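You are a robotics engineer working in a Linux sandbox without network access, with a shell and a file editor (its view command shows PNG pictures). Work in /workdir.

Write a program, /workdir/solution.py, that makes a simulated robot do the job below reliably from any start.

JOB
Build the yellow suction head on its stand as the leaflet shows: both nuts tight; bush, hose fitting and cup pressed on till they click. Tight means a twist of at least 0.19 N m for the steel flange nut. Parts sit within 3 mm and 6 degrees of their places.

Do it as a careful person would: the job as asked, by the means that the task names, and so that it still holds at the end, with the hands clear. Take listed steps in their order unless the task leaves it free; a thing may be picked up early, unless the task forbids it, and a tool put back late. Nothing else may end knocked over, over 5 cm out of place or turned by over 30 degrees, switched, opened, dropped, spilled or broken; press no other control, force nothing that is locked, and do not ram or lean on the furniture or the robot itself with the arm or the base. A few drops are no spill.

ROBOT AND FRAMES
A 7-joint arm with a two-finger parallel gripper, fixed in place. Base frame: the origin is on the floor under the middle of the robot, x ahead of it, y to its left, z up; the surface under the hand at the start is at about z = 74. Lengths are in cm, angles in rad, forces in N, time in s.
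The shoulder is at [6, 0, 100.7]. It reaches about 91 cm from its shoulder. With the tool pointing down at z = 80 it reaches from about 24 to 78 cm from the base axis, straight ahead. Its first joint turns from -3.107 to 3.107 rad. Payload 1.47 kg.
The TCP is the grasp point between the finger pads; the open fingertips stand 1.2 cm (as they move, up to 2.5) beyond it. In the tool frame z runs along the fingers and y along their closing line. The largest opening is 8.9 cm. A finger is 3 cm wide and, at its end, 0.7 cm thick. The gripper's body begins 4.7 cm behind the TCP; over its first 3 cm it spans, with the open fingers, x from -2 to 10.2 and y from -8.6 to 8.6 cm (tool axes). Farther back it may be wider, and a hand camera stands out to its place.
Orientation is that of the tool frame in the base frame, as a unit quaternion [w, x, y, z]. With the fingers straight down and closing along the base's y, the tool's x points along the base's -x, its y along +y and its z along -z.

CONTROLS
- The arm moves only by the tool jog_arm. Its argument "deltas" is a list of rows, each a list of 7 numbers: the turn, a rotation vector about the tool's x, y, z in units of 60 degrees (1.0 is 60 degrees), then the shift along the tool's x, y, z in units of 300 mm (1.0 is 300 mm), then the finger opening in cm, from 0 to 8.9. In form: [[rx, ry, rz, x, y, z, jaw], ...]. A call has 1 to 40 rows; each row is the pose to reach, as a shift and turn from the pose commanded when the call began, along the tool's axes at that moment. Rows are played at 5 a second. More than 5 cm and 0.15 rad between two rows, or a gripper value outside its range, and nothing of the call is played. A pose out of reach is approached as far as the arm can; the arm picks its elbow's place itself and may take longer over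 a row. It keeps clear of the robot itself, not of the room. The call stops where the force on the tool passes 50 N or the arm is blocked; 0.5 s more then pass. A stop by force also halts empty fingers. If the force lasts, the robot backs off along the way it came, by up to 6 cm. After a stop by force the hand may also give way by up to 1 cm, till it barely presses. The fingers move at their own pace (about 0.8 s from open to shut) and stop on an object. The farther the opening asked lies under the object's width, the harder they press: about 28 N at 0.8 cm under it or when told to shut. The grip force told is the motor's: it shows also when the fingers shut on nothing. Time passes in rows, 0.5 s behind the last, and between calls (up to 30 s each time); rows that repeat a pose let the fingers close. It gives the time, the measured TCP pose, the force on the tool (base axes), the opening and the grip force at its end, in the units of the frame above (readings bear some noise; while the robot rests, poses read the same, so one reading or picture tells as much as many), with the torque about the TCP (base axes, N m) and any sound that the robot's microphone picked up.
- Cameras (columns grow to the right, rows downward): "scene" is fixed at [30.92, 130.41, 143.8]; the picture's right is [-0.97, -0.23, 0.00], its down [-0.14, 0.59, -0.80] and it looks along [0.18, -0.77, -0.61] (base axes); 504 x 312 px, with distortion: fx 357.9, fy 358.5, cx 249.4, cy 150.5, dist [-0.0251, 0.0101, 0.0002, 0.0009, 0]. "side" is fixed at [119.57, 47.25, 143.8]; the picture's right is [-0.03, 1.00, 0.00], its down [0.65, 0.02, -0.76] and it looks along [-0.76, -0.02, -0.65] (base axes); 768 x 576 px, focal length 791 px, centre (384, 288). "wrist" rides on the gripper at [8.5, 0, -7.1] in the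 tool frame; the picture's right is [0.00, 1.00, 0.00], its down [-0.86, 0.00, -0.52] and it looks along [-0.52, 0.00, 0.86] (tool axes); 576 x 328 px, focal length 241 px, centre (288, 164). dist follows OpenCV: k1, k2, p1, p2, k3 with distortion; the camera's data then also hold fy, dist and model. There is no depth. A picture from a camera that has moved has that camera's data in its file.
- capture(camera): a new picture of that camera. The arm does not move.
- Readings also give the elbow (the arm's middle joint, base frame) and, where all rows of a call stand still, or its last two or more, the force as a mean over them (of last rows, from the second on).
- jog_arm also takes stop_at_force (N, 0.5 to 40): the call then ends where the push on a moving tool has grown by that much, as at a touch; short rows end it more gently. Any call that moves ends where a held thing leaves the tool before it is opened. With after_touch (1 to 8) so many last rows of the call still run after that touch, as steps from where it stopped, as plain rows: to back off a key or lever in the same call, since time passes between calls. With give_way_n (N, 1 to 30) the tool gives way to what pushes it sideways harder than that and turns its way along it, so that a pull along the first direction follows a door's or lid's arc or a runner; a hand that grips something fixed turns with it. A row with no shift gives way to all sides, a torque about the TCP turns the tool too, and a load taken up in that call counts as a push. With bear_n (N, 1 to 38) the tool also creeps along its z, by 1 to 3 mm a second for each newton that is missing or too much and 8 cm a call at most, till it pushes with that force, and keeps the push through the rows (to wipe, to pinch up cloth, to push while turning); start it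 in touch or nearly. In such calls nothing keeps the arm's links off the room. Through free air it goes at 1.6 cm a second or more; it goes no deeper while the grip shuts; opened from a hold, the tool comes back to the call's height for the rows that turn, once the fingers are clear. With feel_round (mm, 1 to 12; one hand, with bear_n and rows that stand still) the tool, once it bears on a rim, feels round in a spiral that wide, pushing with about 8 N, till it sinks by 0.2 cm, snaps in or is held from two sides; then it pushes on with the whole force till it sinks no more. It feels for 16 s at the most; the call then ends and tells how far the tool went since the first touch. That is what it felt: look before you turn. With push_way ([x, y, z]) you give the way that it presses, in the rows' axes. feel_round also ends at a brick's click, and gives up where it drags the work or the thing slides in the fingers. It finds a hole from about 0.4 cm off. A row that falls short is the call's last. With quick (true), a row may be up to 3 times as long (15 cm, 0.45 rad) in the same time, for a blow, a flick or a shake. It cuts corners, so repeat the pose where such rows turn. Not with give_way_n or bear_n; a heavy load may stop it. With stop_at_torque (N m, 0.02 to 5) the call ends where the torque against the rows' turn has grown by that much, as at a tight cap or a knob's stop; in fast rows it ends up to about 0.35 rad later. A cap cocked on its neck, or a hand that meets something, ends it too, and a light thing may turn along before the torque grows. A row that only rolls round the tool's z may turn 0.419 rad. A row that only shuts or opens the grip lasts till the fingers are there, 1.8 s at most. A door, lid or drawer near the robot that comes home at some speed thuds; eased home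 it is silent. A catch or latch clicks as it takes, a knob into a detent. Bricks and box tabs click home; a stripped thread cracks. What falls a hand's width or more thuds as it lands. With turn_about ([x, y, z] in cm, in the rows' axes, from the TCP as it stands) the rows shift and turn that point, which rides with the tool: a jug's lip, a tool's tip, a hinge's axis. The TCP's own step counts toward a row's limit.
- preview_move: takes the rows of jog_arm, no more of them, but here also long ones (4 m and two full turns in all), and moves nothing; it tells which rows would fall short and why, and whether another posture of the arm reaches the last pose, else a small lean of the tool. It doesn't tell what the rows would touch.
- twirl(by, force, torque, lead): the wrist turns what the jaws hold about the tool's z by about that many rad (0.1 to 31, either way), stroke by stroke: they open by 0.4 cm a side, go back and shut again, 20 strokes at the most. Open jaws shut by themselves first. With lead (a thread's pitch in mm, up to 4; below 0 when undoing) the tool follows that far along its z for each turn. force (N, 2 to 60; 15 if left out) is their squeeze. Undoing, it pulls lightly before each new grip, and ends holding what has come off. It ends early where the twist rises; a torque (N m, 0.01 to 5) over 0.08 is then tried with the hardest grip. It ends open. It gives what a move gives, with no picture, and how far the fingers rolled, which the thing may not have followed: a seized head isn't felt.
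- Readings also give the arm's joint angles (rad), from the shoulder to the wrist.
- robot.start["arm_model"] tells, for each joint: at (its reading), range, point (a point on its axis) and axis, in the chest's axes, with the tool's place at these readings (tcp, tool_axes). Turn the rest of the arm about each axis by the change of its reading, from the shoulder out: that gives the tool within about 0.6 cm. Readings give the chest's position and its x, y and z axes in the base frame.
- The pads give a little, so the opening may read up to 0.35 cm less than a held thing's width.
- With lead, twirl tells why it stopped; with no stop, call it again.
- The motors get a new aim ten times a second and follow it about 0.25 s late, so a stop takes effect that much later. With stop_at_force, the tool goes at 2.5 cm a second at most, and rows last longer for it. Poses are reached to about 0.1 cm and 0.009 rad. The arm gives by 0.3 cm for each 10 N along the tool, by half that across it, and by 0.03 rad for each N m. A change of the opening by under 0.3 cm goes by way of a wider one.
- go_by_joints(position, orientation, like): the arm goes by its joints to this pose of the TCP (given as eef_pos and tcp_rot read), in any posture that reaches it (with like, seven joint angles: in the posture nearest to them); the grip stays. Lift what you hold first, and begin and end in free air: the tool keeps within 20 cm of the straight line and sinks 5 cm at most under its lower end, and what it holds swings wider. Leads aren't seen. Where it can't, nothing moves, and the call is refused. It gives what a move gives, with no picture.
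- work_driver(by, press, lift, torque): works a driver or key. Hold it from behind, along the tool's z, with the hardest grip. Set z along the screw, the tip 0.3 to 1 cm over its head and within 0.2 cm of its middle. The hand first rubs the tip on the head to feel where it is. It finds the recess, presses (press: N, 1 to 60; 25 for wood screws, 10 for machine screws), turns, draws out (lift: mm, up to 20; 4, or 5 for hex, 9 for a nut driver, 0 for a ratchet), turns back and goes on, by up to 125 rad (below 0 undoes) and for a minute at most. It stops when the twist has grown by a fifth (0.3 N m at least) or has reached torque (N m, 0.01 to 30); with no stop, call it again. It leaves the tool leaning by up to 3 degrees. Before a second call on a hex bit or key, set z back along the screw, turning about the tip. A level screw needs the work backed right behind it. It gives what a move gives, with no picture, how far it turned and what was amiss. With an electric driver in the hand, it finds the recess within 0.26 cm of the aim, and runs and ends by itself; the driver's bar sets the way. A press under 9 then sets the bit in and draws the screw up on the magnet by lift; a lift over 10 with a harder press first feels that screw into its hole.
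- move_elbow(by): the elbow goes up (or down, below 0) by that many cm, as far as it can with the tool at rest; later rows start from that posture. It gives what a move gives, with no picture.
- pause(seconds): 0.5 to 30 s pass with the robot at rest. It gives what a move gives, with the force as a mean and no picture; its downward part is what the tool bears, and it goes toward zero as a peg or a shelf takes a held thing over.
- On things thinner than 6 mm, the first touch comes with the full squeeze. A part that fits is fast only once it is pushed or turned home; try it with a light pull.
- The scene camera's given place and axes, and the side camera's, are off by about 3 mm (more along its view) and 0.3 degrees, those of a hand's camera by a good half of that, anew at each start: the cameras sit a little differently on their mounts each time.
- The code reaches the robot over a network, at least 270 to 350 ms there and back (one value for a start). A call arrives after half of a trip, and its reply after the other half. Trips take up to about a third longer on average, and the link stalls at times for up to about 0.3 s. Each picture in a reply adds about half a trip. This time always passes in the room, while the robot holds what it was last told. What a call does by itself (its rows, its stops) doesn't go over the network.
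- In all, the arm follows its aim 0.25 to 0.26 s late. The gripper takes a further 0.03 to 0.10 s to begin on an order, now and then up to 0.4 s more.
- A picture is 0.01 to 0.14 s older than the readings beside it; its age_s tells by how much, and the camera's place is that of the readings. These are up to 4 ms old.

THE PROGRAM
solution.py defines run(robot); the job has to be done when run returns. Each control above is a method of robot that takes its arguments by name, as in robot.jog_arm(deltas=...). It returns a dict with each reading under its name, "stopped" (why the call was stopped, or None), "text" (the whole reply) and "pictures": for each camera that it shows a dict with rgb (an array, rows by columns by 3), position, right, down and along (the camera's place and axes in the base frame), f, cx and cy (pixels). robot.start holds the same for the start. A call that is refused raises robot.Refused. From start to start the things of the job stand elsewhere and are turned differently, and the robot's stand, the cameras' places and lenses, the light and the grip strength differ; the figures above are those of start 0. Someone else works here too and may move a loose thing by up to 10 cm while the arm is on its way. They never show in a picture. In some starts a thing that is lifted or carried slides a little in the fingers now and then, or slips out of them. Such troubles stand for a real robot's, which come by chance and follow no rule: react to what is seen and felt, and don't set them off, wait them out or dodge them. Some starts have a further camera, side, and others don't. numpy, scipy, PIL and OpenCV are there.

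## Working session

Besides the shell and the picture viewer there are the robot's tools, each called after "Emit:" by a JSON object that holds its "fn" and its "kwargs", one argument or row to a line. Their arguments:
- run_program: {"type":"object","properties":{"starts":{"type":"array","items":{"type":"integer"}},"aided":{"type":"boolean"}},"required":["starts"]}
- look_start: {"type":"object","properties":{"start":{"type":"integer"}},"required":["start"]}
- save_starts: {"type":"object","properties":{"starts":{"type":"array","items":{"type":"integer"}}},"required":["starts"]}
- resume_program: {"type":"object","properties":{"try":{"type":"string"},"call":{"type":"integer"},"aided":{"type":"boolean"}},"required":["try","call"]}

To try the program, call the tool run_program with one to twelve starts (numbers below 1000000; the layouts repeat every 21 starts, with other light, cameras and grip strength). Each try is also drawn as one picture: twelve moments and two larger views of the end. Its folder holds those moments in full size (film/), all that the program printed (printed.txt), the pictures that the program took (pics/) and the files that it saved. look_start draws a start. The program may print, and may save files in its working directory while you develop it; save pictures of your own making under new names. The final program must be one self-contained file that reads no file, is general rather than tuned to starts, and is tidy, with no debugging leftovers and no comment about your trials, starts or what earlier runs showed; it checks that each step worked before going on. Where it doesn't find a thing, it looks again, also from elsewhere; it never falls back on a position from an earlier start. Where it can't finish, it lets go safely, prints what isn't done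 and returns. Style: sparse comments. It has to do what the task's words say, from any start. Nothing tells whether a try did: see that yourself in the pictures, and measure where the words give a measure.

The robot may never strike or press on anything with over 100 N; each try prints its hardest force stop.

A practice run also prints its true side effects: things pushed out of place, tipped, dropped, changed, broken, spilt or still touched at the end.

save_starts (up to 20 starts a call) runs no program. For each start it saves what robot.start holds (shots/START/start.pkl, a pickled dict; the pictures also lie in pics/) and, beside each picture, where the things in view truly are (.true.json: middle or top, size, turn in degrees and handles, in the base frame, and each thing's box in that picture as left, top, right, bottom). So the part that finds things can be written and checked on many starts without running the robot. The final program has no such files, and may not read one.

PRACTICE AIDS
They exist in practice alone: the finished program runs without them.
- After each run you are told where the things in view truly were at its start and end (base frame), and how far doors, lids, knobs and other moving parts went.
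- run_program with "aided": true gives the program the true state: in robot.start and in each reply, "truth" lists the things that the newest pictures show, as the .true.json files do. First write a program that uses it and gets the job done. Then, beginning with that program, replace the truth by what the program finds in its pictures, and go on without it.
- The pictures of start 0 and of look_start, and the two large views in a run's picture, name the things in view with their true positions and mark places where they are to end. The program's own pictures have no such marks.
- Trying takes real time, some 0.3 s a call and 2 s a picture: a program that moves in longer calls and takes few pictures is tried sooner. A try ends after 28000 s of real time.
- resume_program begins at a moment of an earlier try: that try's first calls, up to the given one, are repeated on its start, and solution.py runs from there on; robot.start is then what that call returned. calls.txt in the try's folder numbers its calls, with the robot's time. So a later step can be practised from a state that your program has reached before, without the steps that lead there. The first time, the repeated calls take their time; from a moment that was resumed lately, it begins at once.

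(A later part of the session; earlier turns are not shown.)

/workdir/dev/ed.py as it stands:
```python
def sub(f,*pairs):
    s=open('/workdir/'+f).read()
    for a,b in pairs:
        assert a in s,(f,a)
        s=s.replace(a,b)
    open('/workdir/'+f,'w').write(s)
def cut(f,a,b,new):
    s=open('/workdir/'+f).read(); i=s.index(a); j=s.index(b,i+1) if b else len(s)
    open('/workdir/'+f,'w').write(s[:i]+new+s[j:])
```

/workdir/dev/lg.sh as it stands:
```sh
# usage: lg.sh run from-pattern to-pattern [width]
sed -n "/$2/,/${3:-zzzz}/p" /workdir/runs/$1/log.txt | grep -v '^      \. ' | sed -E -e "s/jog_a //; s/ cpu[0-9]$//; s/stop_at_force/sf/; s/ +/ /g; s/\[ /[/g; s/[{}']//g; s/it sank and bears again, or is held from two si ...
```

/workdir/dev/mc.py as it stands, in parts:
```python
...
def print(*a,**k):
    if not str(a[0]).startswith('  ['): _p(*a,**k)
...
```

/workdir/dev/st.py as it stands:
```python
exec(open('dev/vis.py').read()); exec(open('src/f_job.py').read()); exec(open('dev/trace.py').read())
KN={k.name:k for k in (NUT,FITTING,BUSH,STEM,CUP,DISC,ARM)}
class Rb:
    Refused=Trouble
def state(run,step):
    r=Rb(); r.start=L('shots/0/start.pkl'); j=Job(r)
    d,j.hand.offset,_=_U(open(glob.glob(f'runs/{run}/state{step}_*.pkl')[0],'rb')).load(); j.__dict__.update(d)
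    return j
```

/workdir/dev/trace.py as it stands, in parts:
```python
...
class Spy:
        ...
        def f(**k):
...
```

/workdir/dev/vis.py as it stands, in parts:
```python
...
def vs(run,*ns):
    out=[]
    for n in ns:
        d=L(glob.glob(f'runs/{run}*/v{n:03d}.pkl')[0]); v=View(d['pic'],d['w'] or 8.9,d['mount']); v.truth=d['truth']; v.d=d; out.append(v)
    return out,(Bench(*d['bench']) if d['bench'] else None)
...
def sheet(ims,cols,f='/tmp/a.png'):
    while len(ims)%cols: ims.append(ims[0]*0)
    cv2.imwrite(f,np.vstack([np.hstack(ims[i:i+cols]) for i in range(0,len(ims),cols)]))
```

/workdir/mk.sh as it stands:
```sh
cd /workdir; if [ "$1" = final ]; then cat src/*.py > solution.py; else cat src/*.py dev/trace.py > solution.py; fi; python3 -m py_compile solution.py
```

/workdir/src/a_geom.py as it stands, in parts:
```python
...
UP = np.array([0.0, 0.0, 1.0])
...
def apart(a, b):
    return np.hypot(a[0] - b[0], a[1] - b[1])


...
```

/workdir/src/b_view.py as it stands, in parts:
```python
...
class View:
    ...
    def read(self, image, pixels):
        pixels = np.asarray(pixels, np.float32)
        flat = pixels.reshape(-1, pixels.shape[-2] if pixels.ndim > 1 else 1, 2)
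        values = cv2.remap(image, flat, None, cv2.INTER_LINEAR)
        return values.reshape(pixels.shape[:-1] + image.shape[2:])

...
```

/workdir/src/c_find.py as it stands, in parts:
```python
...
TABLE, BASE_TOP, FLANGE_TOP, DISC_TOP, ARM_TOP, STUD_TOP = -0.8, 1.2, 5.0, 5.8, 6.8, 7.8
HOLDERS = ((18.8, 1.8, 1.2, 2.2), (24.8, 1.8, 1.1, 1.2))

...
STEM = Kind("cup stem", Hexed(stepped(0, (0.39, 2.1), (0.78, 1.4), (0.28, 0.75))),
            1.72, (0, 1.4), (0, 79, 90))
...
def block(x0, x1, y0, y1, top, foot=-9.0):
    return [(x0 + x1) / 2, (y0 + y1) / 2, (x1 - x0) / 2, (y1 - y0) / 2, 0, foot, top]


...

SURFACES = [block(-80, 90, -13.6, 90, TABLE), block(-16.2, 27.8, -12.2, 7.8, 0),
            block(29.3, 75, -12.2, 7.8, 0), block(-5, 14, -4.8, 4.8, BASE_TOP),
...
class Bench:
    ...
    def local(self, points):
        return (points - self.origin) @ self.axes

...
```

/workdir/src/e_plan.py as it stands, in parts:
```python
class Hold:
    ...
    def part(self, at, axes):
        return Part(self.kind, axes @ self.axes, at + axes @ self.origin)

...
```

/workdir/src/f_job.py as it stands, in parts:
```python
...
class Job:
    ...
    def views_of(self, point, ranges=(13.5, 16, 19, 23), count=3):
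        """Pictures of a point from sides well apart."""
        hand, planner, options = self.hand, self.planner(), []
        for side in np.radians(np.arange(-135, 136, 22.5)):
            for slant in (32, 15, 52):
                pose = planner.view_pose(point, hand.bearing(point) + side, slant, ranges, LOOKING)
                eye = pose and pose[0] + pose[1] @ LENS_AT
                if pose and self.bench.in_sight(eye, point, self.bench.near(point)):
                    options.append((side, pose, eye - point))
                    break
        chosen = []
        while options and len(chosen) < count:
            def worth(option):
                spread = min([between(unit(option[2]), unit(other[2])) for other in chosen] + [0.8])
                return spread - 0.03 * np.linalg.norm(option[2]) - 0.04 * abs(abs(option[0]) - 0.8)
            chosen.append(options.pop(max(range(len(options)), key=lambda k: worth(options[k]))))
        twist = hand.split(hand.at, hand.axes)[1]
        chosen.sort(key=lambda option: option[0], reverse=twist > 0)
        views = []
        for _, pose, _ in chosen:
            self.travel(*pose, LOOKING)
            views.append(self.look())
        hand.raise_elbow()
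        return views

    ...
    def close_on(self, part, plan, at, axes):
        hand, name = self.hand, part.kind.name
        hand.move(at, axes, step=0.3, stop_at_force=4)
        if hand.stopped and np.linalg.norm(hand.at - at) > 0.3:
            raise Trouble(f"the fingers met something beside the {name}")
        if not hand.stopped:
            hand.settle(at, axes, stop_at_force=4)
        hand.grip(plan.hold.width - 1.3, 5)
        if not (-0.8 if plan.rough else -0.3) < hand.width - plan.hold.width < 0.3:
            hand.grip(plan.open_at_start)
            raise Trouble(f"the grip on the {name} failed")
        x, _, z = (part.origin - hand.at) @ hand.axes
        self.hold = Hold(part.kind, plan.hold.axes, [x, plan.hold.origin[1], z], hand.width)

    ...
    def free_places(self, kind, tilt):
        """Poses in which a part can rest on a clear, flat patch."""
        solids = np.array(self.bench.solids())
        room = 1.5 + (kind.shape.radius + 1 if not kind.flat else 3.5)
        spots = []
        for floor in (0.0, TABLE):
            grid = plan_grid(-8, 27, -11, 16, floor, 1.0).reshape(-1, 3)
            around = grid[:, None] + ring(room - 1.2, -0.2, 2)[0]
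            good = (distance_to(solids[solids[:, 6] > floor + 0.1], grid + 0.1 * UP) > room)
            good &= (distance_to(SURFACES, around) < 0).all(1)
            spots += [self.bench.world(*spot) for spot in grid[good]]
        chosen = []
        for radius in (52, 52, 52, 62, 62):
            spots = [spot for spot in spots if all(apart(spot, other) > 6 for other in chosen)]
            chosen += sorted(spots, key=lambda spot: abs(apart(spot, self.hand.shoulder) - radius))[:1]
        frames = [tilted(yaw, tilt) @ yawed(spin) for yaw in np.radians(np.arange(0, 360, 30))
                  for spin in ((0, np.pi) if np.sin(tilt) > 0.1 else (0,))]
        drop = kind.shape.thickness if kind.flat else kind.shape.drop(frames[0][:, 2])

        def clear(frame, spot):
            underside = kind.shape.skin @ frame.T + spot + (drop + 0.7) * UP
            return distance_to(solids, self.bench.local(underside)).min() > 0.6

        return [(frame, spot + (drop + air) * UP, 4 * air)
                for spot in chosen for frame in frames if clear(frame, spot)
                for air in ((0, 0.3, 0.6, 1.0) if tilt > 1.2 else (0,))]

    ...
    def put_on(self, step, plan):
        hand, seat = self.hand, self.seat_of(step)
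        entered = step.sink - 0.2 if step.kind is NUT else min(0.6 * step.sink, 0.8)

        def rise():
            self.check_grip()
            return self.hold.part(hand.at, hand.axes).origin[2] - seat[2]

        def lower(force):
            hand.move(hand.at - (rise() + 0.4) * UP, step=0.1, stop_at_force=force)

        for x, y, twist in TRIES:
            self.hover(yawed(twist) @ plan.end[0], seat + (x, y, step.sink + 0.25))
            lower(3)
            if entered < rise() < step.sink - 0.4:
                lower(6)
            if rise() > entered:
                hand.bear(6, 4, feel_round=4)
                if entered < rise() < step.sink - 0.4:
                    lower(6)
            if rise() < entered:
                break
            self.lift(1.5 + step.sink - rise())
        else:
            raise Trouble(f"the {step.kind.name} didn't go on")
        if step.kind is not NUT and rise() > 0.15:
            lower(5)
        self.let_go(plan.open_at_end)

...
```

View /tmp/a.png

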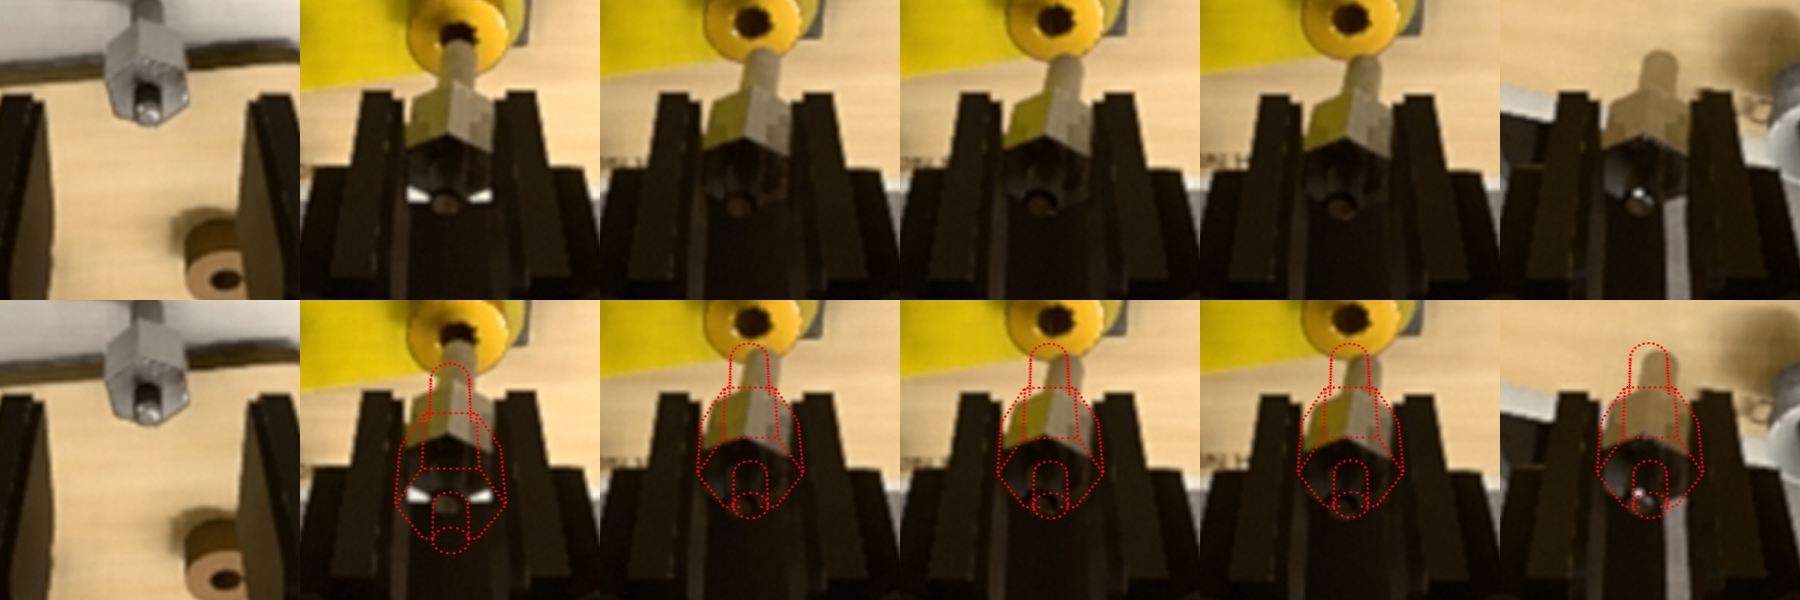

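```bash
cd /workdir && python3 - <<'E'
exec(open('dev/ed.py').read())
sub('src/f_job.py',('''            lower(3)
            if entered < rise()''','''            lower(3)
            first_touch = rise()
            if entered < rise()'''),
('''            if rise() < entered:
                break
''','''            # A stem that sits askew in the fingers jams halfway; let go, it slides home.
            if rise() < entered or step.kind is STEM and rise() < first_touch - 0.7:
                break
'''),
('''            chosen += sorted(spots, key=lambda spot: abs(apart(spot, self.hand.shoulder) - radius))[:1]
''','''            chosen += sorted(spots, key=lambda spot: abs(apart(spot, self.hand.shoulder) - radius)
                             + 3 * brink(spot))[:1]
'''),
('''        chosen = []
        for radius in (52''','''
        def brink(spot):
            return max(0, TABLE_EDGE + 8 - self.bench.local(spot)[1])

        chosen = []
        for radius in (52'''),
('''spot + (drop + air) * UP, 4 * air)''','''spot + (drop + air) * UP, 4 * air + 0.3 * brink(spot))'''))
sub('src/c_find.py',("HOLDERS = (","TABLE_EDGE = -13.6\nHOLDERS = ("),("block(-80, 90, -13.6, 90, TABLE)","block(-80, 90, TABLE_EDGE, 90, TABLE)"))
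E
cat > /tmp/t1.py <<'E'
exec(open('dev/st.py').read())
for run in ('026_start107','026_start108','026_start120','026_start122'):
  for st in (2,6):
    j=state(run,st)
    pl=j.free_places(STEM,0); print(run,st,[ (tuple(j.bench.local(p[1]).round(0)[:2].tolist()),round(apart(p[1],j.hand.shoulder))) for p in pl[::12]])
E
python3 /tmp/t1.py; sh dev/lg.sh 026_start122 "isn't where" "hose fitting: done" 190 | cut -c1-190
```

```text
026_start107 2 [((18.0, -5.0), 55), ((25.0, -5.0), 56), ((-6.0, -8.0), 55), ((13.0, 12.0), 71), ((20.0, 12.0), 72)]
026_start107 6 [((18.0, -5.0), 55), ((25.0, -5.0), 56), ((-6.0, -8.0), 55), ((13.0, 12.0), 71), ((6.0, 12.0), 72)]
026_start108 2 [((18.0, -5.0), 59), ((25.0, -5.0), 60), ((4.0, -9.0), 57), ((18.0, 12.0), 76), ((11.0, 12.0), 77)]
026_start108 6 [((18.0, -5.0), 59), ((25.0, -5.0), 60), ((4.0, -9.0), 57), ((-6.0, -8.0), 61), ((17.0, 12.0), 76)]
026_start120 2 [((-5.0, 12.0), 52), ((25.0, -3.0), 52), ((1.0, 12.0), 53), ((19.0, 14.0), 62), ((25.0, 12.0), 64)]
026_start120 6 [((-5.0, 12.0), 52), ((25.0, -3.0), 52), ((1.0, 12.0), 53), ((19.0, 14.0), 62), ((25.0, 12.0), 64)]
026_start122 2 [((18.0, -5.0), 55), ((24.0, -6.0), 56), ((1.0, -9.0), 51), ((1.0, 12.0), 72), ((17.0, 12.0), 72)]
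026_start122 6 [((18.0, -5.0), 55), ((24.0, -6.0), 56), ((-6.0, -8.0), 53), ((8.0, 12.0), 71), ((2.0, 12.0), 72)]
the hose fitting isnt where it was
 [210 815s] on_seat v57 <ting [6.81 -0.07 8.21] t1 m0.03> NONE
 [216 832s] inspect [v60]
looking for the hose fitting
 [237 880s] take_stock <disc [-0.01 -0.01 5.79] t1 m0.00> < arm [0.01 -0.02 6.78] t0 m0.64> < nut [0.02 -2.5 7.53] t0 m0.00> < nut [-0.02 2.46 7.5 ] t1 m0.00> <bush [5.63 11.08 0.23] t0 m0.7
 [243 924s] inspect [<ting [15.1 13.66 -0. ] t90 m0.43> v73]
 [243 924s] transfer 
 [243 924s] transfer 
 [243 924s] transfer 
 [243 924s] rescue <plan rho83 o[-0.7 -0.06 2.26] take lean7 tw-91 4.7 put lean7 tw-4 4.7 end[24. -10. 0.8] t90>
 [254 954s] take w2.39 o[-0.67 -0.06 2.35] q[0.71 1.04 -0.1 0.97 0.1 1.02 1.53]
 [255]  at[21.87 -1.39 7.49] F[1.3 -0.5 0.4] w1.81 row 12: the held thing left the tool 
the hose fitting has left the fingers
 [262 975s] on_seat v77 <ting [6.74 -0.34 8.08] t13 m0.03> NONE
looking for the hose fitting
 [282 1014s] take_stock <disc [-0.01 -0.01 5.79] t1 m0.00> < arm [0.01 -0.02 6.76] t0 m0.64> < nut [0.02 -2.5 7.53] t0 m0.00> < nut [-0.02 2.46 7.5 ] t1 m0.00> <bush [5.63 11.08 0.26] t1 m0.
 [288 1060s] inspect [<ting [17.6 5.56 0.8 ] t90 m0.50> v90]
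 [288 1060s] transfer <plan rho90 o[-1.15 0. 1.88] take lean0 tw93 3.2 put lean90 tw30 3.2 end[6.81 -0.07 7.35] t0>
 [297 1078s] take w1.56 o[-1.19 0. 1.88] q[0.21 0.93 0.66 1.31 -0.58 1.09 -1.32]
 [299 1084s] fit_held v92 <ting [6.8 -0. 9.5] t1 m0.67> d[-0.26 -0. -0.01] a0.6 m0 0.16
 [307] sf: 3 at[7.71 -1.66 9.58] F[0.5 -0.8 -0.4] w1.56 row 7: touch 
 [308] bear_n: 6, feel_round: 4 at[7.75 -1.63 8.73] F[0.55 1.22 2.64] w1.56 went: [-0.01, 0.0, -0.12] | heard: snap | row 4: sank 
 [316 1118s] on_seat v95 <ting [6.82 -0.09 7.38] t0 m0.71> off[0.01 -0.01 0.03]
hose fitting: done
```

```bash
cd /workdir && python3 - <<'E'
exec(open('dev/ed.py').read())
sub('src/f_job.py',('''        if not (-0.8 if plan.rough else -0.3) < hand.width - plan.hold.width < 0.3:
''','''        if not ((-0.45 if plan.rough else -0.3) < hand.width - plan.hold.width < 0.3
                or abs(hand.width - part.kind.width) < 0.2):
'''))
E
sh mk.sh; cat > dev/ok.py <<'E'
import sys,glob,re
for d in sorted(glob.glob(f'/workdir/runs/{sys.argv[1]}_*')): print(d, [f for f in __import__('os').listdir(d) if not f.endswith('.pkl')])
E
python3 dev/ok.py 026 | head -1
```

```text
/workdir/runs/026_start107 ['log.txt', 'film', 'calls.txt', 'solution.py', 'printed.txt', 'pics', 'film.png']
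```

Emit:
{"fn": "run_program", "kwargs": {
  "starts": [210,211,212,213,214,215,216,217,218,219,220,221]
}}

```text
start 210: the program ran to its end; ended at 1514 s after 474 calls; force stops 0; side effects: none; picture: runs/027_start210/film.png
truly, at the start (base frame, cm): flange disc middle [57.6, 22.3, 75.2], turned -35.0 degrees; suction arm middle [36.0, 50.6, 76.1], turned 45.0 degrees; cup stem middle [67.0, 30.9, 76.9], turned 95.0 degrees; steel flange nut middle [41.6, 36.6, 75.5], turned 57.0 degrees; steel flange nut middle [59.3, 43.7, 75.1], turned 134.0 degrees; guide bush middle [47.6, 27.0, 75.8], turned 26.0 degrees; hose fitting middle [65.6, 39.9, 75.4], turned -94.0 degrees; suction cup middle [72.2, 36.0, 75.1], turned -57.0 degrees; suction head leaflet middle [19.1, 66.7, 85.1], turned -45.0 degrees
truly, at the end (base frame, cm): flange disc middle [46.2, 43.9, 80.2], turned -46.0 degrees; suction arm middle [49.5, 40.5, 81.1], turned -46.0 degrees; cup stem middle [54.3, 35.6, 82.7], turned -30.0 degrees; steel flange nut middle [44.5, 42.1, 82.3], turned 46.0 degrees; steel flange nut middle [48.0, 45.6, 82.3], turned -157.0 degrees; guide bush middle [54.2, 35.6, 81.7], turned -46.0 degrees; hose fitting middle [51.0, 38.9, 82.1], turned -13.0 degrees; suction cup middle [54.3, 35.6, 85.2], turned -46.0 degrees; flange stand middle [49.4, 40.7, 78.7], turned -45.0 degrees; suction head board middle [48.8, 38.2, 75.5], turned -45.0 degrees; grey spacer middle [71.0, 47.5, 74.8], turned -45.0 degrees; riser block middle [64.5, 14.6, 75.4], turned -43.0 degrees; metal card middle [76.2, 46.7, 74.3], turned -45.0 degrees; metal card middle [76.2, 46.7, 74.2], turned -45.0 degrees; metal card middle [76.2, 46.7, 74.1],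 turned -46.0 degrees; metal card middle [76.2, 46.6, 74.0], turned -45.0 degrees
46 the flange disc has left the fingers
53 looking for the flange disc
362 the cup stem has left the fingers
369 looking for the cup stem

start 211: the program ran to its end; ended at 1252 s after 397 calls; force stops 0; side effects: none; picture: runs/027_start211/film.png
truly, at the start (base frame, cm): flange disc middle [57.6, 22.3, 75.2], turned -35.0 degrees; suction arm middle [36.0, 50.6, 76.1], turned 45.0 degrees; cup stem middle [65.1, 31.4, 76.9], turned -96.0 degrees; steel flange nut middle [47.3, 31.2, 75.5], turned -4.0 degrees; steel flange nut middle [60.0, 44.1, 74.7], turned 116.0 degrees; guide bush middle [73.6, 34.5, 75.0], turned -81.0 degrees; hose fitting middle [62.1, 35.2, 76.2], turned -9.0 degrees; suction cup middle [54.1, 53.7, 75.1], turned -2.0 degrees; suction head leaflet middle [19.3, 66.4, 85.1], turned -44.0 degrees; flange stand middle [49.4, 40.7, 78.7], turned -45.0 degrees; suction head board middle [48.8, 38.2, 75.5], turned -45.0 degrees
truly, at the end (base frame, cm): flange disc middle [46.1, 43.8, 80.2], turned -45.0 degrees; suction arm middle [49.6, 40.6, 81.1], turned -45.0 degrees; cup stem middle [54.3, 35.8, 82.7], turned -98.0 degrees; steel flange nut middle [44.5, 42.1, 82.3], turned 0.0 degrees; steel flange nut middle [48.0, 45.6, 82.3], turned 93.0 degrees; guide bush middle [54.3, 35.7, 81.7], turned 11.0 degrees; hose fitting middle [51.1, 39.1, 82.1], turned -9.0 degrees; suction cup middle [54.3, 35.8, 85.2], turned -32.0 degrees; flange stand middle [49.4, 40.7, 78.7], turned -45.0 degrees; suction head board middle [48.8, 38.2, 75.5], turned -45.0 degrees; grey spacer middle [71.0, 47.5, 74.8], turned -45.0 degrees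; riser block middle [64.5, 14.6, 75.4], turned -43.0 degrees; metal card middle [76.2, 46.7, 74.3], turned -45.0 degrees; metal card middle [76.2, 46.7, 74.2], turned -45.0 degrees; grey spacer middle [75.1, 51.7, 74.8], turned -45.0 degrees
330 looking for the suction cup

start 212: the program ran to its end; ended at 1212 s after 373 calls; force stops 0; side effects: none; picture: runs/027_start212/film.png
truly, at the start (base frame, cm): flange disc middle [50.5, 29.4, 75.2], turned -35.0 degrees; suction arm middle [28.9, 57.6, 76.1], turned 45.0 degrees; cup stem middle [62.3, 40.9, 76.1], turned 20.0 degrees; steel flange nut middle [45.0, 55.7, 75.5], turned -43.0 degrees; steel flange nut middle [52.6, 54.1, 74.7], turned 7.0 degrees; guide bush middle [42.4, 31.7, 75.8], turned -128.0 degrees; hose fitting middle [52.0, 40.0, 76.2], turned -104.0 degrees; suction cup middle [34.9, 40.6, 75.9], turned -79.0 degrees; flange stand middle [42.3, 47.7, 78.7], turned -45.0 degrees; suction head board middle [41.7, 45.3, 75.5], turned -45.0 degrees; riser block middle [57.4, 21.7, 75.4], turned -43.0 degrees
truly, at the end (base frame, cm): flange disc middle [39.3, 50.9, 80.2], turned -45.0 degrees; suction arm middle [42.5, 47.6, 81.1], turned -45.0 degrees; cup stem middle [47.3, 42.7, 82.7], turned 34.0 degrees; steel flange nut middle [41.0, 52.7, 82.3], turned -49.0 degrees; steel flange nut middle [37.4, 49.1, 82.3], turned -56.0 degrees; guide bush middle [47.3, 42.7, 81.7], turned -35.0 degrees; hose fitting middle [44.0, 46.1, 82.1], turned -22.0 degrees; suction cup middle [47.3, 42.7, 85.2], turned -87.0 degrees; flange stand middle [42.4, 47.7, 78.7], turned -45.0 degrees; suction head board middle [41.7, 45.3, 75.5], turned -45.0 degrees; grey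 spacer middle [63.9, 54.6, 74.8], turned -45.0 degrees; riser block middle [57.4, 21.7, 75.4], turned -43.0 degrees; metal card middle [69.1, 53.8, 74.3], turned -45.0 degrees; grey spacer middle [68.1, 58.7, 74.8], turned -45.0 degrees

start 213: the program ran to its end; ended at 1194 s after 374 calls; force stops 0; side effects: none; picture: runs/027_start213/film.png
truly, at the start (base frame, cm): flange disc middle [50.5, 36.4, 75.2], turned -35.0 degrees; suction arm middle [28.9, 64.7, 76.1], turned 45.0 degrees; cup stem middle [65.0, 49.9, 76.1], turned -99.0 degrees; steel flange nut middle [30.5, 53.9, 75.5], turned -45.0 degrees; steel flange nut middle [59.1, 46.8, 75.5], turned -44.0 degrees; guide bush middle [40.9, 40.3, 75.8], turned -45.0 degrees; hose fitting middle [57.2, 50.7, 76.2], turned 47.0 degrees; suction cup middle [39.0, 45.4, 75.9], turned -45.0 degrees; riser block middle [57.4, 28.7, 75.4], turned -43.0 degrees; suction head board middle [41.7, 52.3, 75.5], turned -45.0 degrees; flange stand middle [42.3, 54.8, 78.7], turned -45.0 degrees
truly, at the end (base frame, cm): flange disc middle [39.0, 58.0, 80.2], turned -45.0 degrees; suction arm middle [42.4, 54.7, 81.1], turned -45.0 degrees; cup stem middle [47.1, 49.8, 82.7], turned -90.0 degrees; steel flange nut middle [37.3, 56.2, 82.3], turned -68.0 degrees; steel flange nut middle [40.8, 59.8, 82.3], turned -82.0 degrees; guide bush middle [47.2, 49.8, 81.7], turned 35.0 degrees; hose fitting middle [43.9, 53.2, 82.1], turned 120.0 degrees; suction cup middle [47.1, 49.8, 85.2], turned -71.0 degrees; flange stand middle [42.3, 54.8, 78.7], turned -45.0 degrees; suction head board middle [41.7, 52.4, 75.5], turned -45.0 degrees; grey spacer middle [63.9, 61.6, 74.8],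 turned -45.0 degrees; riser block middle [57.4, 28.7, 75.4], turned -43.0 degrees; metal card middle [69.1, 60.8, 74.3], turned -45.0 degrees; grey spacer middle [68.1, 65.8, 74.8], turned -45.0 degrees
318 looking for the suction cup

start 214: the program ran to its end; ended at 1624 s after 553 calls; force stops 0; side effects: none; picture: runs/027_start214/film.png
truly, at the start (base frame, cm): flange disc middle [43.5, 29.4, 75.2], turned -35.0 degrees; suction arm middle [21.8, 57.6, 76.1], turned 45.0 degrees; cup stem middle [53.2, 45.6, 74.8], turned -5.0 degrees; steel flange nut middle [40.2, 59.9, 74.7], turned -27.0 degrees; steel flange nut middle [27.7, 42.6, 75.5], turned -45.0 degrees; guide bush middle [36.2, 34.1, 75.8], turned -45.0 degrees; hose fitting middle [42.3, 53.9, 75.4], turned -177.0 degrees; suction cup middle [31.9, 38.3, 75.9], turned -45.0 degrees; flange stand middle [35.3, 47.7, 78.7], turned -45.0 degrees; suction head board middle [34.6, 45.3, 75.5], turned -45.0 degrees; suction head leaflet middle [5.0, 73.7, 85.1], turned -45.0 degrees
truly, at the end (base frame, cm): flange disc middle [32.0, 51.0, 80.2], turned -45.0 degrees; suction arm middle [35.4, 47.5, 81.1], turned -45.0 degrees; cup stem middle [40.1, 42.7, 82.7], turned -45.0 degrees; steel flange nut middle [33.8, 52.7, 82.3], turned -54.0 degrees; steel flange nut middle [30.3, 49.1, 82.3], turned -34.0 degrees; guide bush middle [40.1, 42.7, 81.7], turned 27.0 degrees; hose fitting middle [36.8, 46.0, 82.1], turned -178.0 degrees; suction cup middle [40.1, 42.7, 85.2], turned -80.0 degrees; flange stand middle [35.2, 47.7, 78.7], turned -45.0 degrees; suction head board middle [34.6, 45.3, 75.5], turned -45.0 degrees; riser block middle [50.3, 21.7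, 75.4], turned -43.0 degrees; metal card middle [62.0, 53.8, 74.3], turned -45.0 degrees
121 the flange disc didn't go on
189 the suction arm has left the fingers
196 looking for the suction arm

start 215: the program ran to its end; ended at 1244 s after 381 calls; force stops 0; side effects: none; picture: runs/027_start215/film.png
truly, at the start (base frame, cm): flange disc middle [54.1, 18.8, 75.2], turned -35.0 degrees; suction arm middle [32.4, 47.0, 76.1], turned 45.0 degrees; cup stem middle [53.3, 27.2, 76.9], turned -127.0 degrees; steel flange nut middle [30.3, 35.6, 75.5], turned -28.0 degrees; steel flange nut middle [45.9, 23.6, 75.5], turned -60.0 degrees; guide bush middle [42.2, 27.8, 75.8], turned -175.0 degrees; hose fitting middle [51.3, 44.0, 75.4], turned -115.0 degrees; suction cup middle [64.8, 28.5, 75.9], turned -14.0 degrees; suction head leaflet middle [15.6, 63.1, 85.1], turned -45.0 degrees; flange stand middle [45.9, 37.1, 78.7], turned -45.0 degrees; suction head board middle [45.2, 34.7, 75.5], turned -45.0 degrees
truly, at the end (base frame, cm): flange disc middle [42.7, 40.5, 80.2], turned -45.0 degrees; suction arm middle [46.1, 37.1, 81.1], turned -46.0 degrees; cup stem middle [50.8, 32.2, 82.7], turned 167.0 degrees; steel flange nut middle [44.5, 42.1, 82.3], turned -53.0 degrees; steel flange nut middle [40.9, 38.6, 82.3], turned -101.0 degrees; guide bush middle [50.8, 32.2, 81.7], turned 133.0 degrees; hose fitting middle [47.5, 35.6, 82.1], turned -112.0 degrees; suction cup middle [50.8, 32.2, 85.2], turned -4.0 degrees; flange stand middle [45.9, 37.2, 78.7], turned -45.0 degrees; suction head board middle [45.2, 34.7, 75.5], turned -45.0 degrees; grey spacer middle [67.4, 43.9, 74.8], turned -45.0 degrees; riser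 block middle [60.9, 11.1, 75.4], turned -43.0 degrees; metal card middle [72.6, 43.2, 74.3], turned -45.0 degrees; metal card middle [72.7, 43.2, 74.2], turned -45.0 degrees; metal card middle [72.7, 43.1, 74.0], turned -45.0 degrees; grey spacer middle [71.6, 48.1, 74.8], turned -45.0 degrees
38 the flange disc isn't where it was
45 looking for the flange disc

start 216: the program ran to its end; ended at 22 s after 15 calls; force stops 0; side effects: none; picture: runs/027_start216/film.png
truly, at the start (base frame, cm): flange disc middle [47.0, 25.8, 75.2], turned -35.0 degrees; suction arm middle [25.4, 54.1, 76.1], turned 45.0 degrees; cup stem middle [56.8, 37.1, 76.9], turned 121.0 degrees; steel flange nut middle [46.2, 50.5, 75.1], turned 138.0 degrees; steel flange nut middle [53.8, 46.6, 74.7], turned -177.0 degrees; guide bush middle [37.3, 33.7, 75.8], turned 120.0 degrees; hose fitting middle [40.9, 52.4, 76.2], turned -54.0 degrees; suction cup middle [51.7, 31.6, 75.9], turned -28.0 degrees; riser block middle [53.9, 18.1, 75.4], turned -43.0 degrees; jig plate middle [68.8, 12.2, 77.1], turned -45.0 degrees; card jig board middle [68.6, 11.3, 75.1], turned -45.0 degrees; brass clamp nut middle [74.1, -2.9, 75.5], turned -45.0 degrees; end stop middle [78.1, 1.1, 75.8], turned -50.0 degrees; toe clamp middle [82.8, 4.9, 75.9], turned -45.0 degrees
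truly, at the end (base frame, cm): flange disc middle [47.0, 25.8, 75.2], turned -35.0 degrees; suction arm middle [25.4, 54.1, 76.1], turned 45.0 degrees; cup stem middle [56.8, 37.1, 76.9], turned 121.0 degrees; steel flange nut middle [46.2, 50.5, 75.1], turned 138.0 degrees; steel flange nut middle [53.8, 46.6, 74.7], turned -177.0 degrees; guide bush middle [37.3, 33.7, 75.8], turned 120.0 degrees; hose fitting middle [40.9, 52.4, 76.2], turned -54.0 degrees; suction cup middle [51.7, 31.6, 75.9], turned -28.0 degrees; riser block middle [53.9, 18.1, 75.4], turned -43.0 degrees; jig plate middle [68.8, 12.2, 77.1], turned -45.0 degrees; card jig board middle [68.6, 11.3, 75.1], turned -45.0 degrees; brass clamp nut middle [74.1, -2.9, 75.5], turned -45.0 degrees; end stop middle [78.1, 1.1, 75.8], turned -50.0 degrees; toe clamp middle [82.8, 4.9, 75.9], turned -45.0 degrees
15 the stand wasn't found; not done: flange disc, suction arm, flange nut, flange nut, hose fitting, guide bush, cup stem, suction cup

start 217: the program ran to its end; ended at 1083 s after 327 calls; force stops 0; side effects: none; picture: runs/027_start217/film.png
truly, at the start (base frame, cm): flange disc middle [43.5, 29.4, 75.2], turned -35.0 degrees; suction arm middle [21.8, 57.6, 76.1], turned 45.0 degrees; cup stem middle [49.1, 42.0, 76.9], turned 102.0 degrees; steel flange nut middle [23.5, 46.8, 75.5], turned -45.0 degrees; steel flange nut middle [27.7, 42.6, 75.5], turned -45.0 degrees; guide bush middle [48.2, 35.2, 75.8], turned -97.0 degrees; hose fitting middle [53.5, 44.9, 75.4], turned 124.0 degrees; suction cup middle [31.9, 38.3, 75.9], turned -45.0 degrees; flange stand middle [35.3, 47.7, 78.7], turned -45.0 degrees; suction head board middle [34.6, 45.3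, 75.5], turned -45.0 degrees
truly, at the end (base frame, cm): flange disc middle [32.0, 50.9, 80.2], turned -45.0 degrees; suction arm middle [35.4, 47.6, 81.1], turned -46.0 degrees; cup stem middle [40.1, 42.7, 82.7], turned 104.0 degrees; steel flange nut middle [30.3, 49.2, 82.3], turned -33.0 degrees; steel flange nut middle [33.8, 52.7, 82.3], turned -45.0 degrees; guide bush middle [40.1, 42.7, 81.7], turned 57.0 degrees; hose fitting middle [36.8, 46.1, 82.1], turned 134.0 degrees; suction cup middle [40.1, 42.7, 85.2], turned -79.0 degrees; flange stand middle [35.2, 47.7, 78.7], turned -45.0 degrees; suction head board middle [34.6, 45.3, 75.5], turned -45.0 degrees; grey spacer middle [56.8, 54.5, 74.8], turned -45.0 degrees; riser block middle [50.3, 21.7, 75.4], turned -43.0 degrees; metal card middle [62.0, 53.8, 74.3], turned -45.0 degrees; grey spacer middle [61.0, 58.7, 74.8], turned -45.0 degrees

start 218: the program ran to its end; ended at 1145 s after 350 calls; force stops 0; side effects: none; picture: runs/027_start218/film.png
truly, at the start (base frame, cm): flange disc middle [43.3, 32.0, 75.2], turned 131.0 degrees; suction arm middle [21.8, 57.6, 76.1], turned 45.0 degrees; cup stem middle [34.3, 59.1, 76.9], turned 134.0 degrees; steel flange nut middle [38.8, 56.4, 75.0], turned -71.0 degrees; steel flange nut middle [53.8, 45.1, 74.7], turned 86.0 degrees; guide bush middle [27.4, 44.8, 75.8], turned 56.0 degrees; hose fitting middle [53.7, 34.9, 76.2], turned 122.0 degrees; suction cup middle [49.2, 50.6, 75.1], turned 18.0 degrees; riser block middle [50.3, 21.7, 75.4], turned -43.0 degrees; suction head board middle [34.6, 45.3, 75.5], turned -45.0 degrees; flange stand middle [35.3, 47.7, 78.7], turned -45.0 degrees; jig plate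 middle [65.3, 15.7, 77.1], turned -45.0 degrees; card jig board middle [65.0, 14.9, 75.1], turned -45.0 degrees
truly, at the end (base frame, cm): flange disc middle [32.1, 51.0, 80.2], turned 135.0 degrees; suction arm middle [35.4, 47.6, 81.1], turned -46.0 degrees; cup stem middle [40.2, 42.7, 82.7], turned 121.0 degrees; steel flange nut middle [33.8, 52.7, 82.3], turned 14.0 degrees; steel flange nut middle [30.3, 49.2, 82.3], turned 80.0 degrees; guide bush middle [40.1, 42.7, 81.7], turned 135.0 degrees; hose fitting middle [36.8, 46.1, 82.1], turned -180.0 degrees; suction cup middle [40.2, 42.7, 85.2], turned 38.0 degrees; flange stand middle [35.3, 47.7, 78.7], turned -45.0 degrees; suction head board middle [34.6, 45.3, 75.5], turned -45.0 degrees; grey spacer middle [56.8, 54.5, 74.8], turned -45.0 degrees; riser block middle [50.3, 21.7, 75.4], turned -43.0 degrees; metal card middle [62.0, 53.8, 74.3], turned -45.0 degrees; metal card middle [62.1, 53.8, 74.2], turned -45.0 degrees; grey spacer middle [61.0, 58.7, 74.8], turned -45.0 degrees

start 219: the program ran to its end; ended at 1353 s after 392 calls; force stops 0; side effects: none; picture: runs/027_start219/film.png
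truly, at the start (base frame, cm): flange disc middle [48.1, 20.7, 75.2], turned 133.0 degrees; suction arm middle [32.4, 47.0, 76.1], turned 45.0 degrees; cup stem middle [60.0, 41.3, 76.1], turned -47.0 degrees; steel flange nut middle [34.9, 30.0, 75.1], turned 142.0 degrees; steel flange nut middle [57.7, 31.4, 75.5], turned 115.0 degrees; guide bush middle [64.9, 33.0, 75.0], turned -147.0 degrees; hose fitting middle [47.4, 47.7, 75.4], turned -79.0 degrees; suction cup middle [54.7, 27.2, 75.9], turned 45.0 degrees; suction head leaflet middle [16.8, 64.7, 85.1], turned -44.0 degrees
truly, at the end (base frame, cm): flange disc middle [42.7, 40.4, 80.2], turned 135.0 degrees; suction arm middle [46.0, 37.1, 81.1], turned -45.0 degrees; cup stem middle [50.9, 32.3, 82.7], turned -59.0 degrees; steel flange nut middle [44.4, 42.1, 82.3], turned 67.0 degrees; steel flange nut middle [40.9, 38.6, 82.3], turned -180.0 degrees; guide bush middle [50.8, 32.3, 81.7], turned 132.0 degrees; hose fitting middle [47.5, 35.6, 82.1], turned -77.0 degrees; suction cup middle [50.9, 32.3, 85.2], turned 76.0 degrees; flange stand middle [45.8, 37.1, 78.7], turned -45.0 degrees; suction head board middle [45.2, 34.7, 75.5], turned -45.0 degrees; grey spacer middle [67.4, 43.9, 74.8], turned -45.0 degrees; riser block middle [60.9, 11.1, 75.4], turned -43.0 degrees; metal card middle [72.6, 43.2, 74.3], turned -45.0 degrees; metal card middle [72.7, 43.1, 74.0], turned -45.0 degrees; grey spacer middle [71.6, 48.1, 74.8], turned -45.0 degrees
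281 the cup stem has left the fingers
288 looking for the cup stem

start 220: the program ran to its end; ended at 1107 s after 346 calls; force stops 0; side effects: none; picture: runs/027_start220/film.png
truly, at the start (base frame, cm): flange disc middle [54.6, 27.0, 75.2], turned -118.0 degrees; suction arm middle [32.4, 54.1, 76.1], turned 45.0 degrees; cup stem middle [47.2, 53.8, 76.9], turned -20.0 degrees; steel flange nut middle [34.1, 43.3, 75.5], turned -45.0 degrees; steel flange nut middle [38.3, 39.0, 75.5], turned -45.0 degrees; guide bush middle [59.0, 33.0, 75.8], turned 66.0 degrees; hose fitting middle [57.5, 44.5, 75.4], turned 76.0 degrees; suction cup middle [42.6, 34.8, 75.9], turned -45.0 degrees
truly, at the end (base frame, cm): flange disc middle [42.8, 47.5, 80.2], turned -45.0 degrees; suction arm middle [46.0, 44.1, 81.1], turned -45.0 degrees; cup stem middle [50.8, 39.3, 82.7], turned -45.0 degrees; steel flange nut middle [40.9, 45.7, 82.3], turned -55.0 degrees; steel flange nut middle [44.5, 49.2, 82.3], turned -59.0 degrees; guide bush middle [50.8, 39.2, 81.7], turned 75.0 degrees; hose fitting middle [47.5, 42.6, 82.1], turned 77.0 degrees; suction cup middle [50.8, 39.3, 85.2], turned 1.0 degrees; flange stand middle [45.9, 44.2, 78.7], turned -45.0 degrees; suction head board middle [45.3, 41.8, 75.5], turned -45.0 degrees; grey spacer middle [67.4, 51.0, 74.8], turned -45.0 degrees; riser block middle [60.9, 18.1, 75.4], turned -43.0 degrees; metal card middle [72.6, 50.2, 74.3], turned -45.0 degrees; metal card middle [72.7, 50.2, 74.1], turned -46.0 degrees; metal card middle [72.7, 50.1, 74.0], turned -45.0 degrees; grey spacer middle [71.6, 55.2, 74.8], turned -45.0 degrees

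start 221: the program ran to its end; ended at 1287 s after 344 calls; force stops 0; side effects: none; picture: runs/027_start221/film.png
truly, at the start (base frame, cm): flange disc middle [40.2, 35.6, 75.2], turned 130.0 degrees; suction arm middle [25.4, 61.2, 76.1], turned 45.0 degrees; cup stem middle [59.0, 40.9, 76.9], turned -155.0 degrees; steel flange nut middle [25.6, 50.3, 75.5], turned 110.0 degrees; steel flange nut middle [31.2, 46.1, 75.5], turned -45.0 degrees; guide bush middle [45.3, 61.2, 75.0], turned 128.0 degrees; hose fitting middle [54.0, 49.7, 75.4], turned -175.0 degrees; suction cup middle [32.6, 40.5, 75.9], turned 0.0 degrees; riser block middle [53.9, 25.2, 75.4], turned -43.0 degrees; suction head board middle [38.2, 48.8, 75.5], turned -45.0 degrees; flange stand middle [38.8, 51.3, 78.7], turned -45.0 degrees; jig plate middle [68.8, 19.3, 77.1], turned -45.0 degrees; card jig board middle [68.6, 18.4, 75.1], turned -45.0 degrees
truly, at the end (base frame, cm): flange disc middle [35.6, 54.3, 80.2], turned 135.0 degrees; suction arm middle [39.0, 51.1, 81.1], turned -45.0 degrees; cup stem middle [43.8, 46.3, 82.7], turned -148.0 degrees; steel flange nut middle [37.4, 56.2, 82.3], turned 80.0 degrees; steel flange nut middle [33.8, 52.6, 82.3], turned -50.0 degrees; guide bush middle [43.8, 46.3, 81.7], turned -179.0 degrees; hose fitting middle [40.5, 49.6, 82.1], turned -158.0 degrees; suction cup middle [43.8, 46.3, 85.2], turned -24.0 degrees; flange stand middle [38.8, 51.2, 78.7], turned -45.0 degrees; suction head board middle [38.2, 48.8, 75.5], turned -45.0 degrees; grey spacer middle [60.4, 58.1, 74.8], turned -45.0 degrees; riser block middle [53.9, 25.2, 75.4], turned -43.0 degrees; metal card middle [65.5, 57.3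, 74.3], turned -45.0 degrees; grey spacer middle [64.5, 62.3, 74.8], turned -45.0 degrees
```

```bash
cd /workdir; cat runs/027_start216/log.txt; cat > /tmp/t2.py <<'E'
exec(open('dev/vis.py').read())
V_,b=vs('027_start216',1,2,3,4)
sheet([v.rgb[...,::-1].astype(np.uint8) for v in V_],2)
E
python3 /tmp/t2.py; ls runs/027_start216
```

```text
    [2] jog_a {} at[ 50.27  -0.99 105.75] F[0.5 1.3 0.2] w8.87 out of reach, approached as far as the arm can: row 10 (row 10: joint 7 at its end (1 is at the shoulder); sho 
    [5] jog_a {} at[ 50.18  -0.96 105.85] F[ 0.6 -0.7  0.3] w8.87 out of reach, approached as far as the arm can: row 1 (row 1: joint 7 at its end (1 is at the shoulder); short 
    [8] jog_a {} at[ 50.18  -0.96 105.85] F[-0.2 -0.2 -0.3] w8.87 out of reach, approached as far as the arm can: row 1 (row 1: joint 7 at its end (1 is at the shoulder); short 
    [11] jog_a {} at[ 50.07  -0.96 105.7 ] F[ 0.7 -0.3  0.1] w8.87 out of reach, approached as far as the arm can: row 1 (row 1: joint 7 at its end (1 is at the shoulder); short 
    [14] jog_a {} at[ 50.01  -1.06 105.71] F[ 0.6  0.2 -0.7] w8.87 out of reach, approached as far as the arm can: row 1 (row 1: joint 7 at its end (1 is at the shoulder); short 
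the stand wasn't found; not done: flange disc, suction arm, flange nut, flange nut, hose fitting, guide bush, cup stem, suction cup
calls.txt
film
film.png
log.txt
pics
printed.txt
solution.py
v001.pkl
v002.pkl
v003.pkl
v004.pkl
v005.pkl
```

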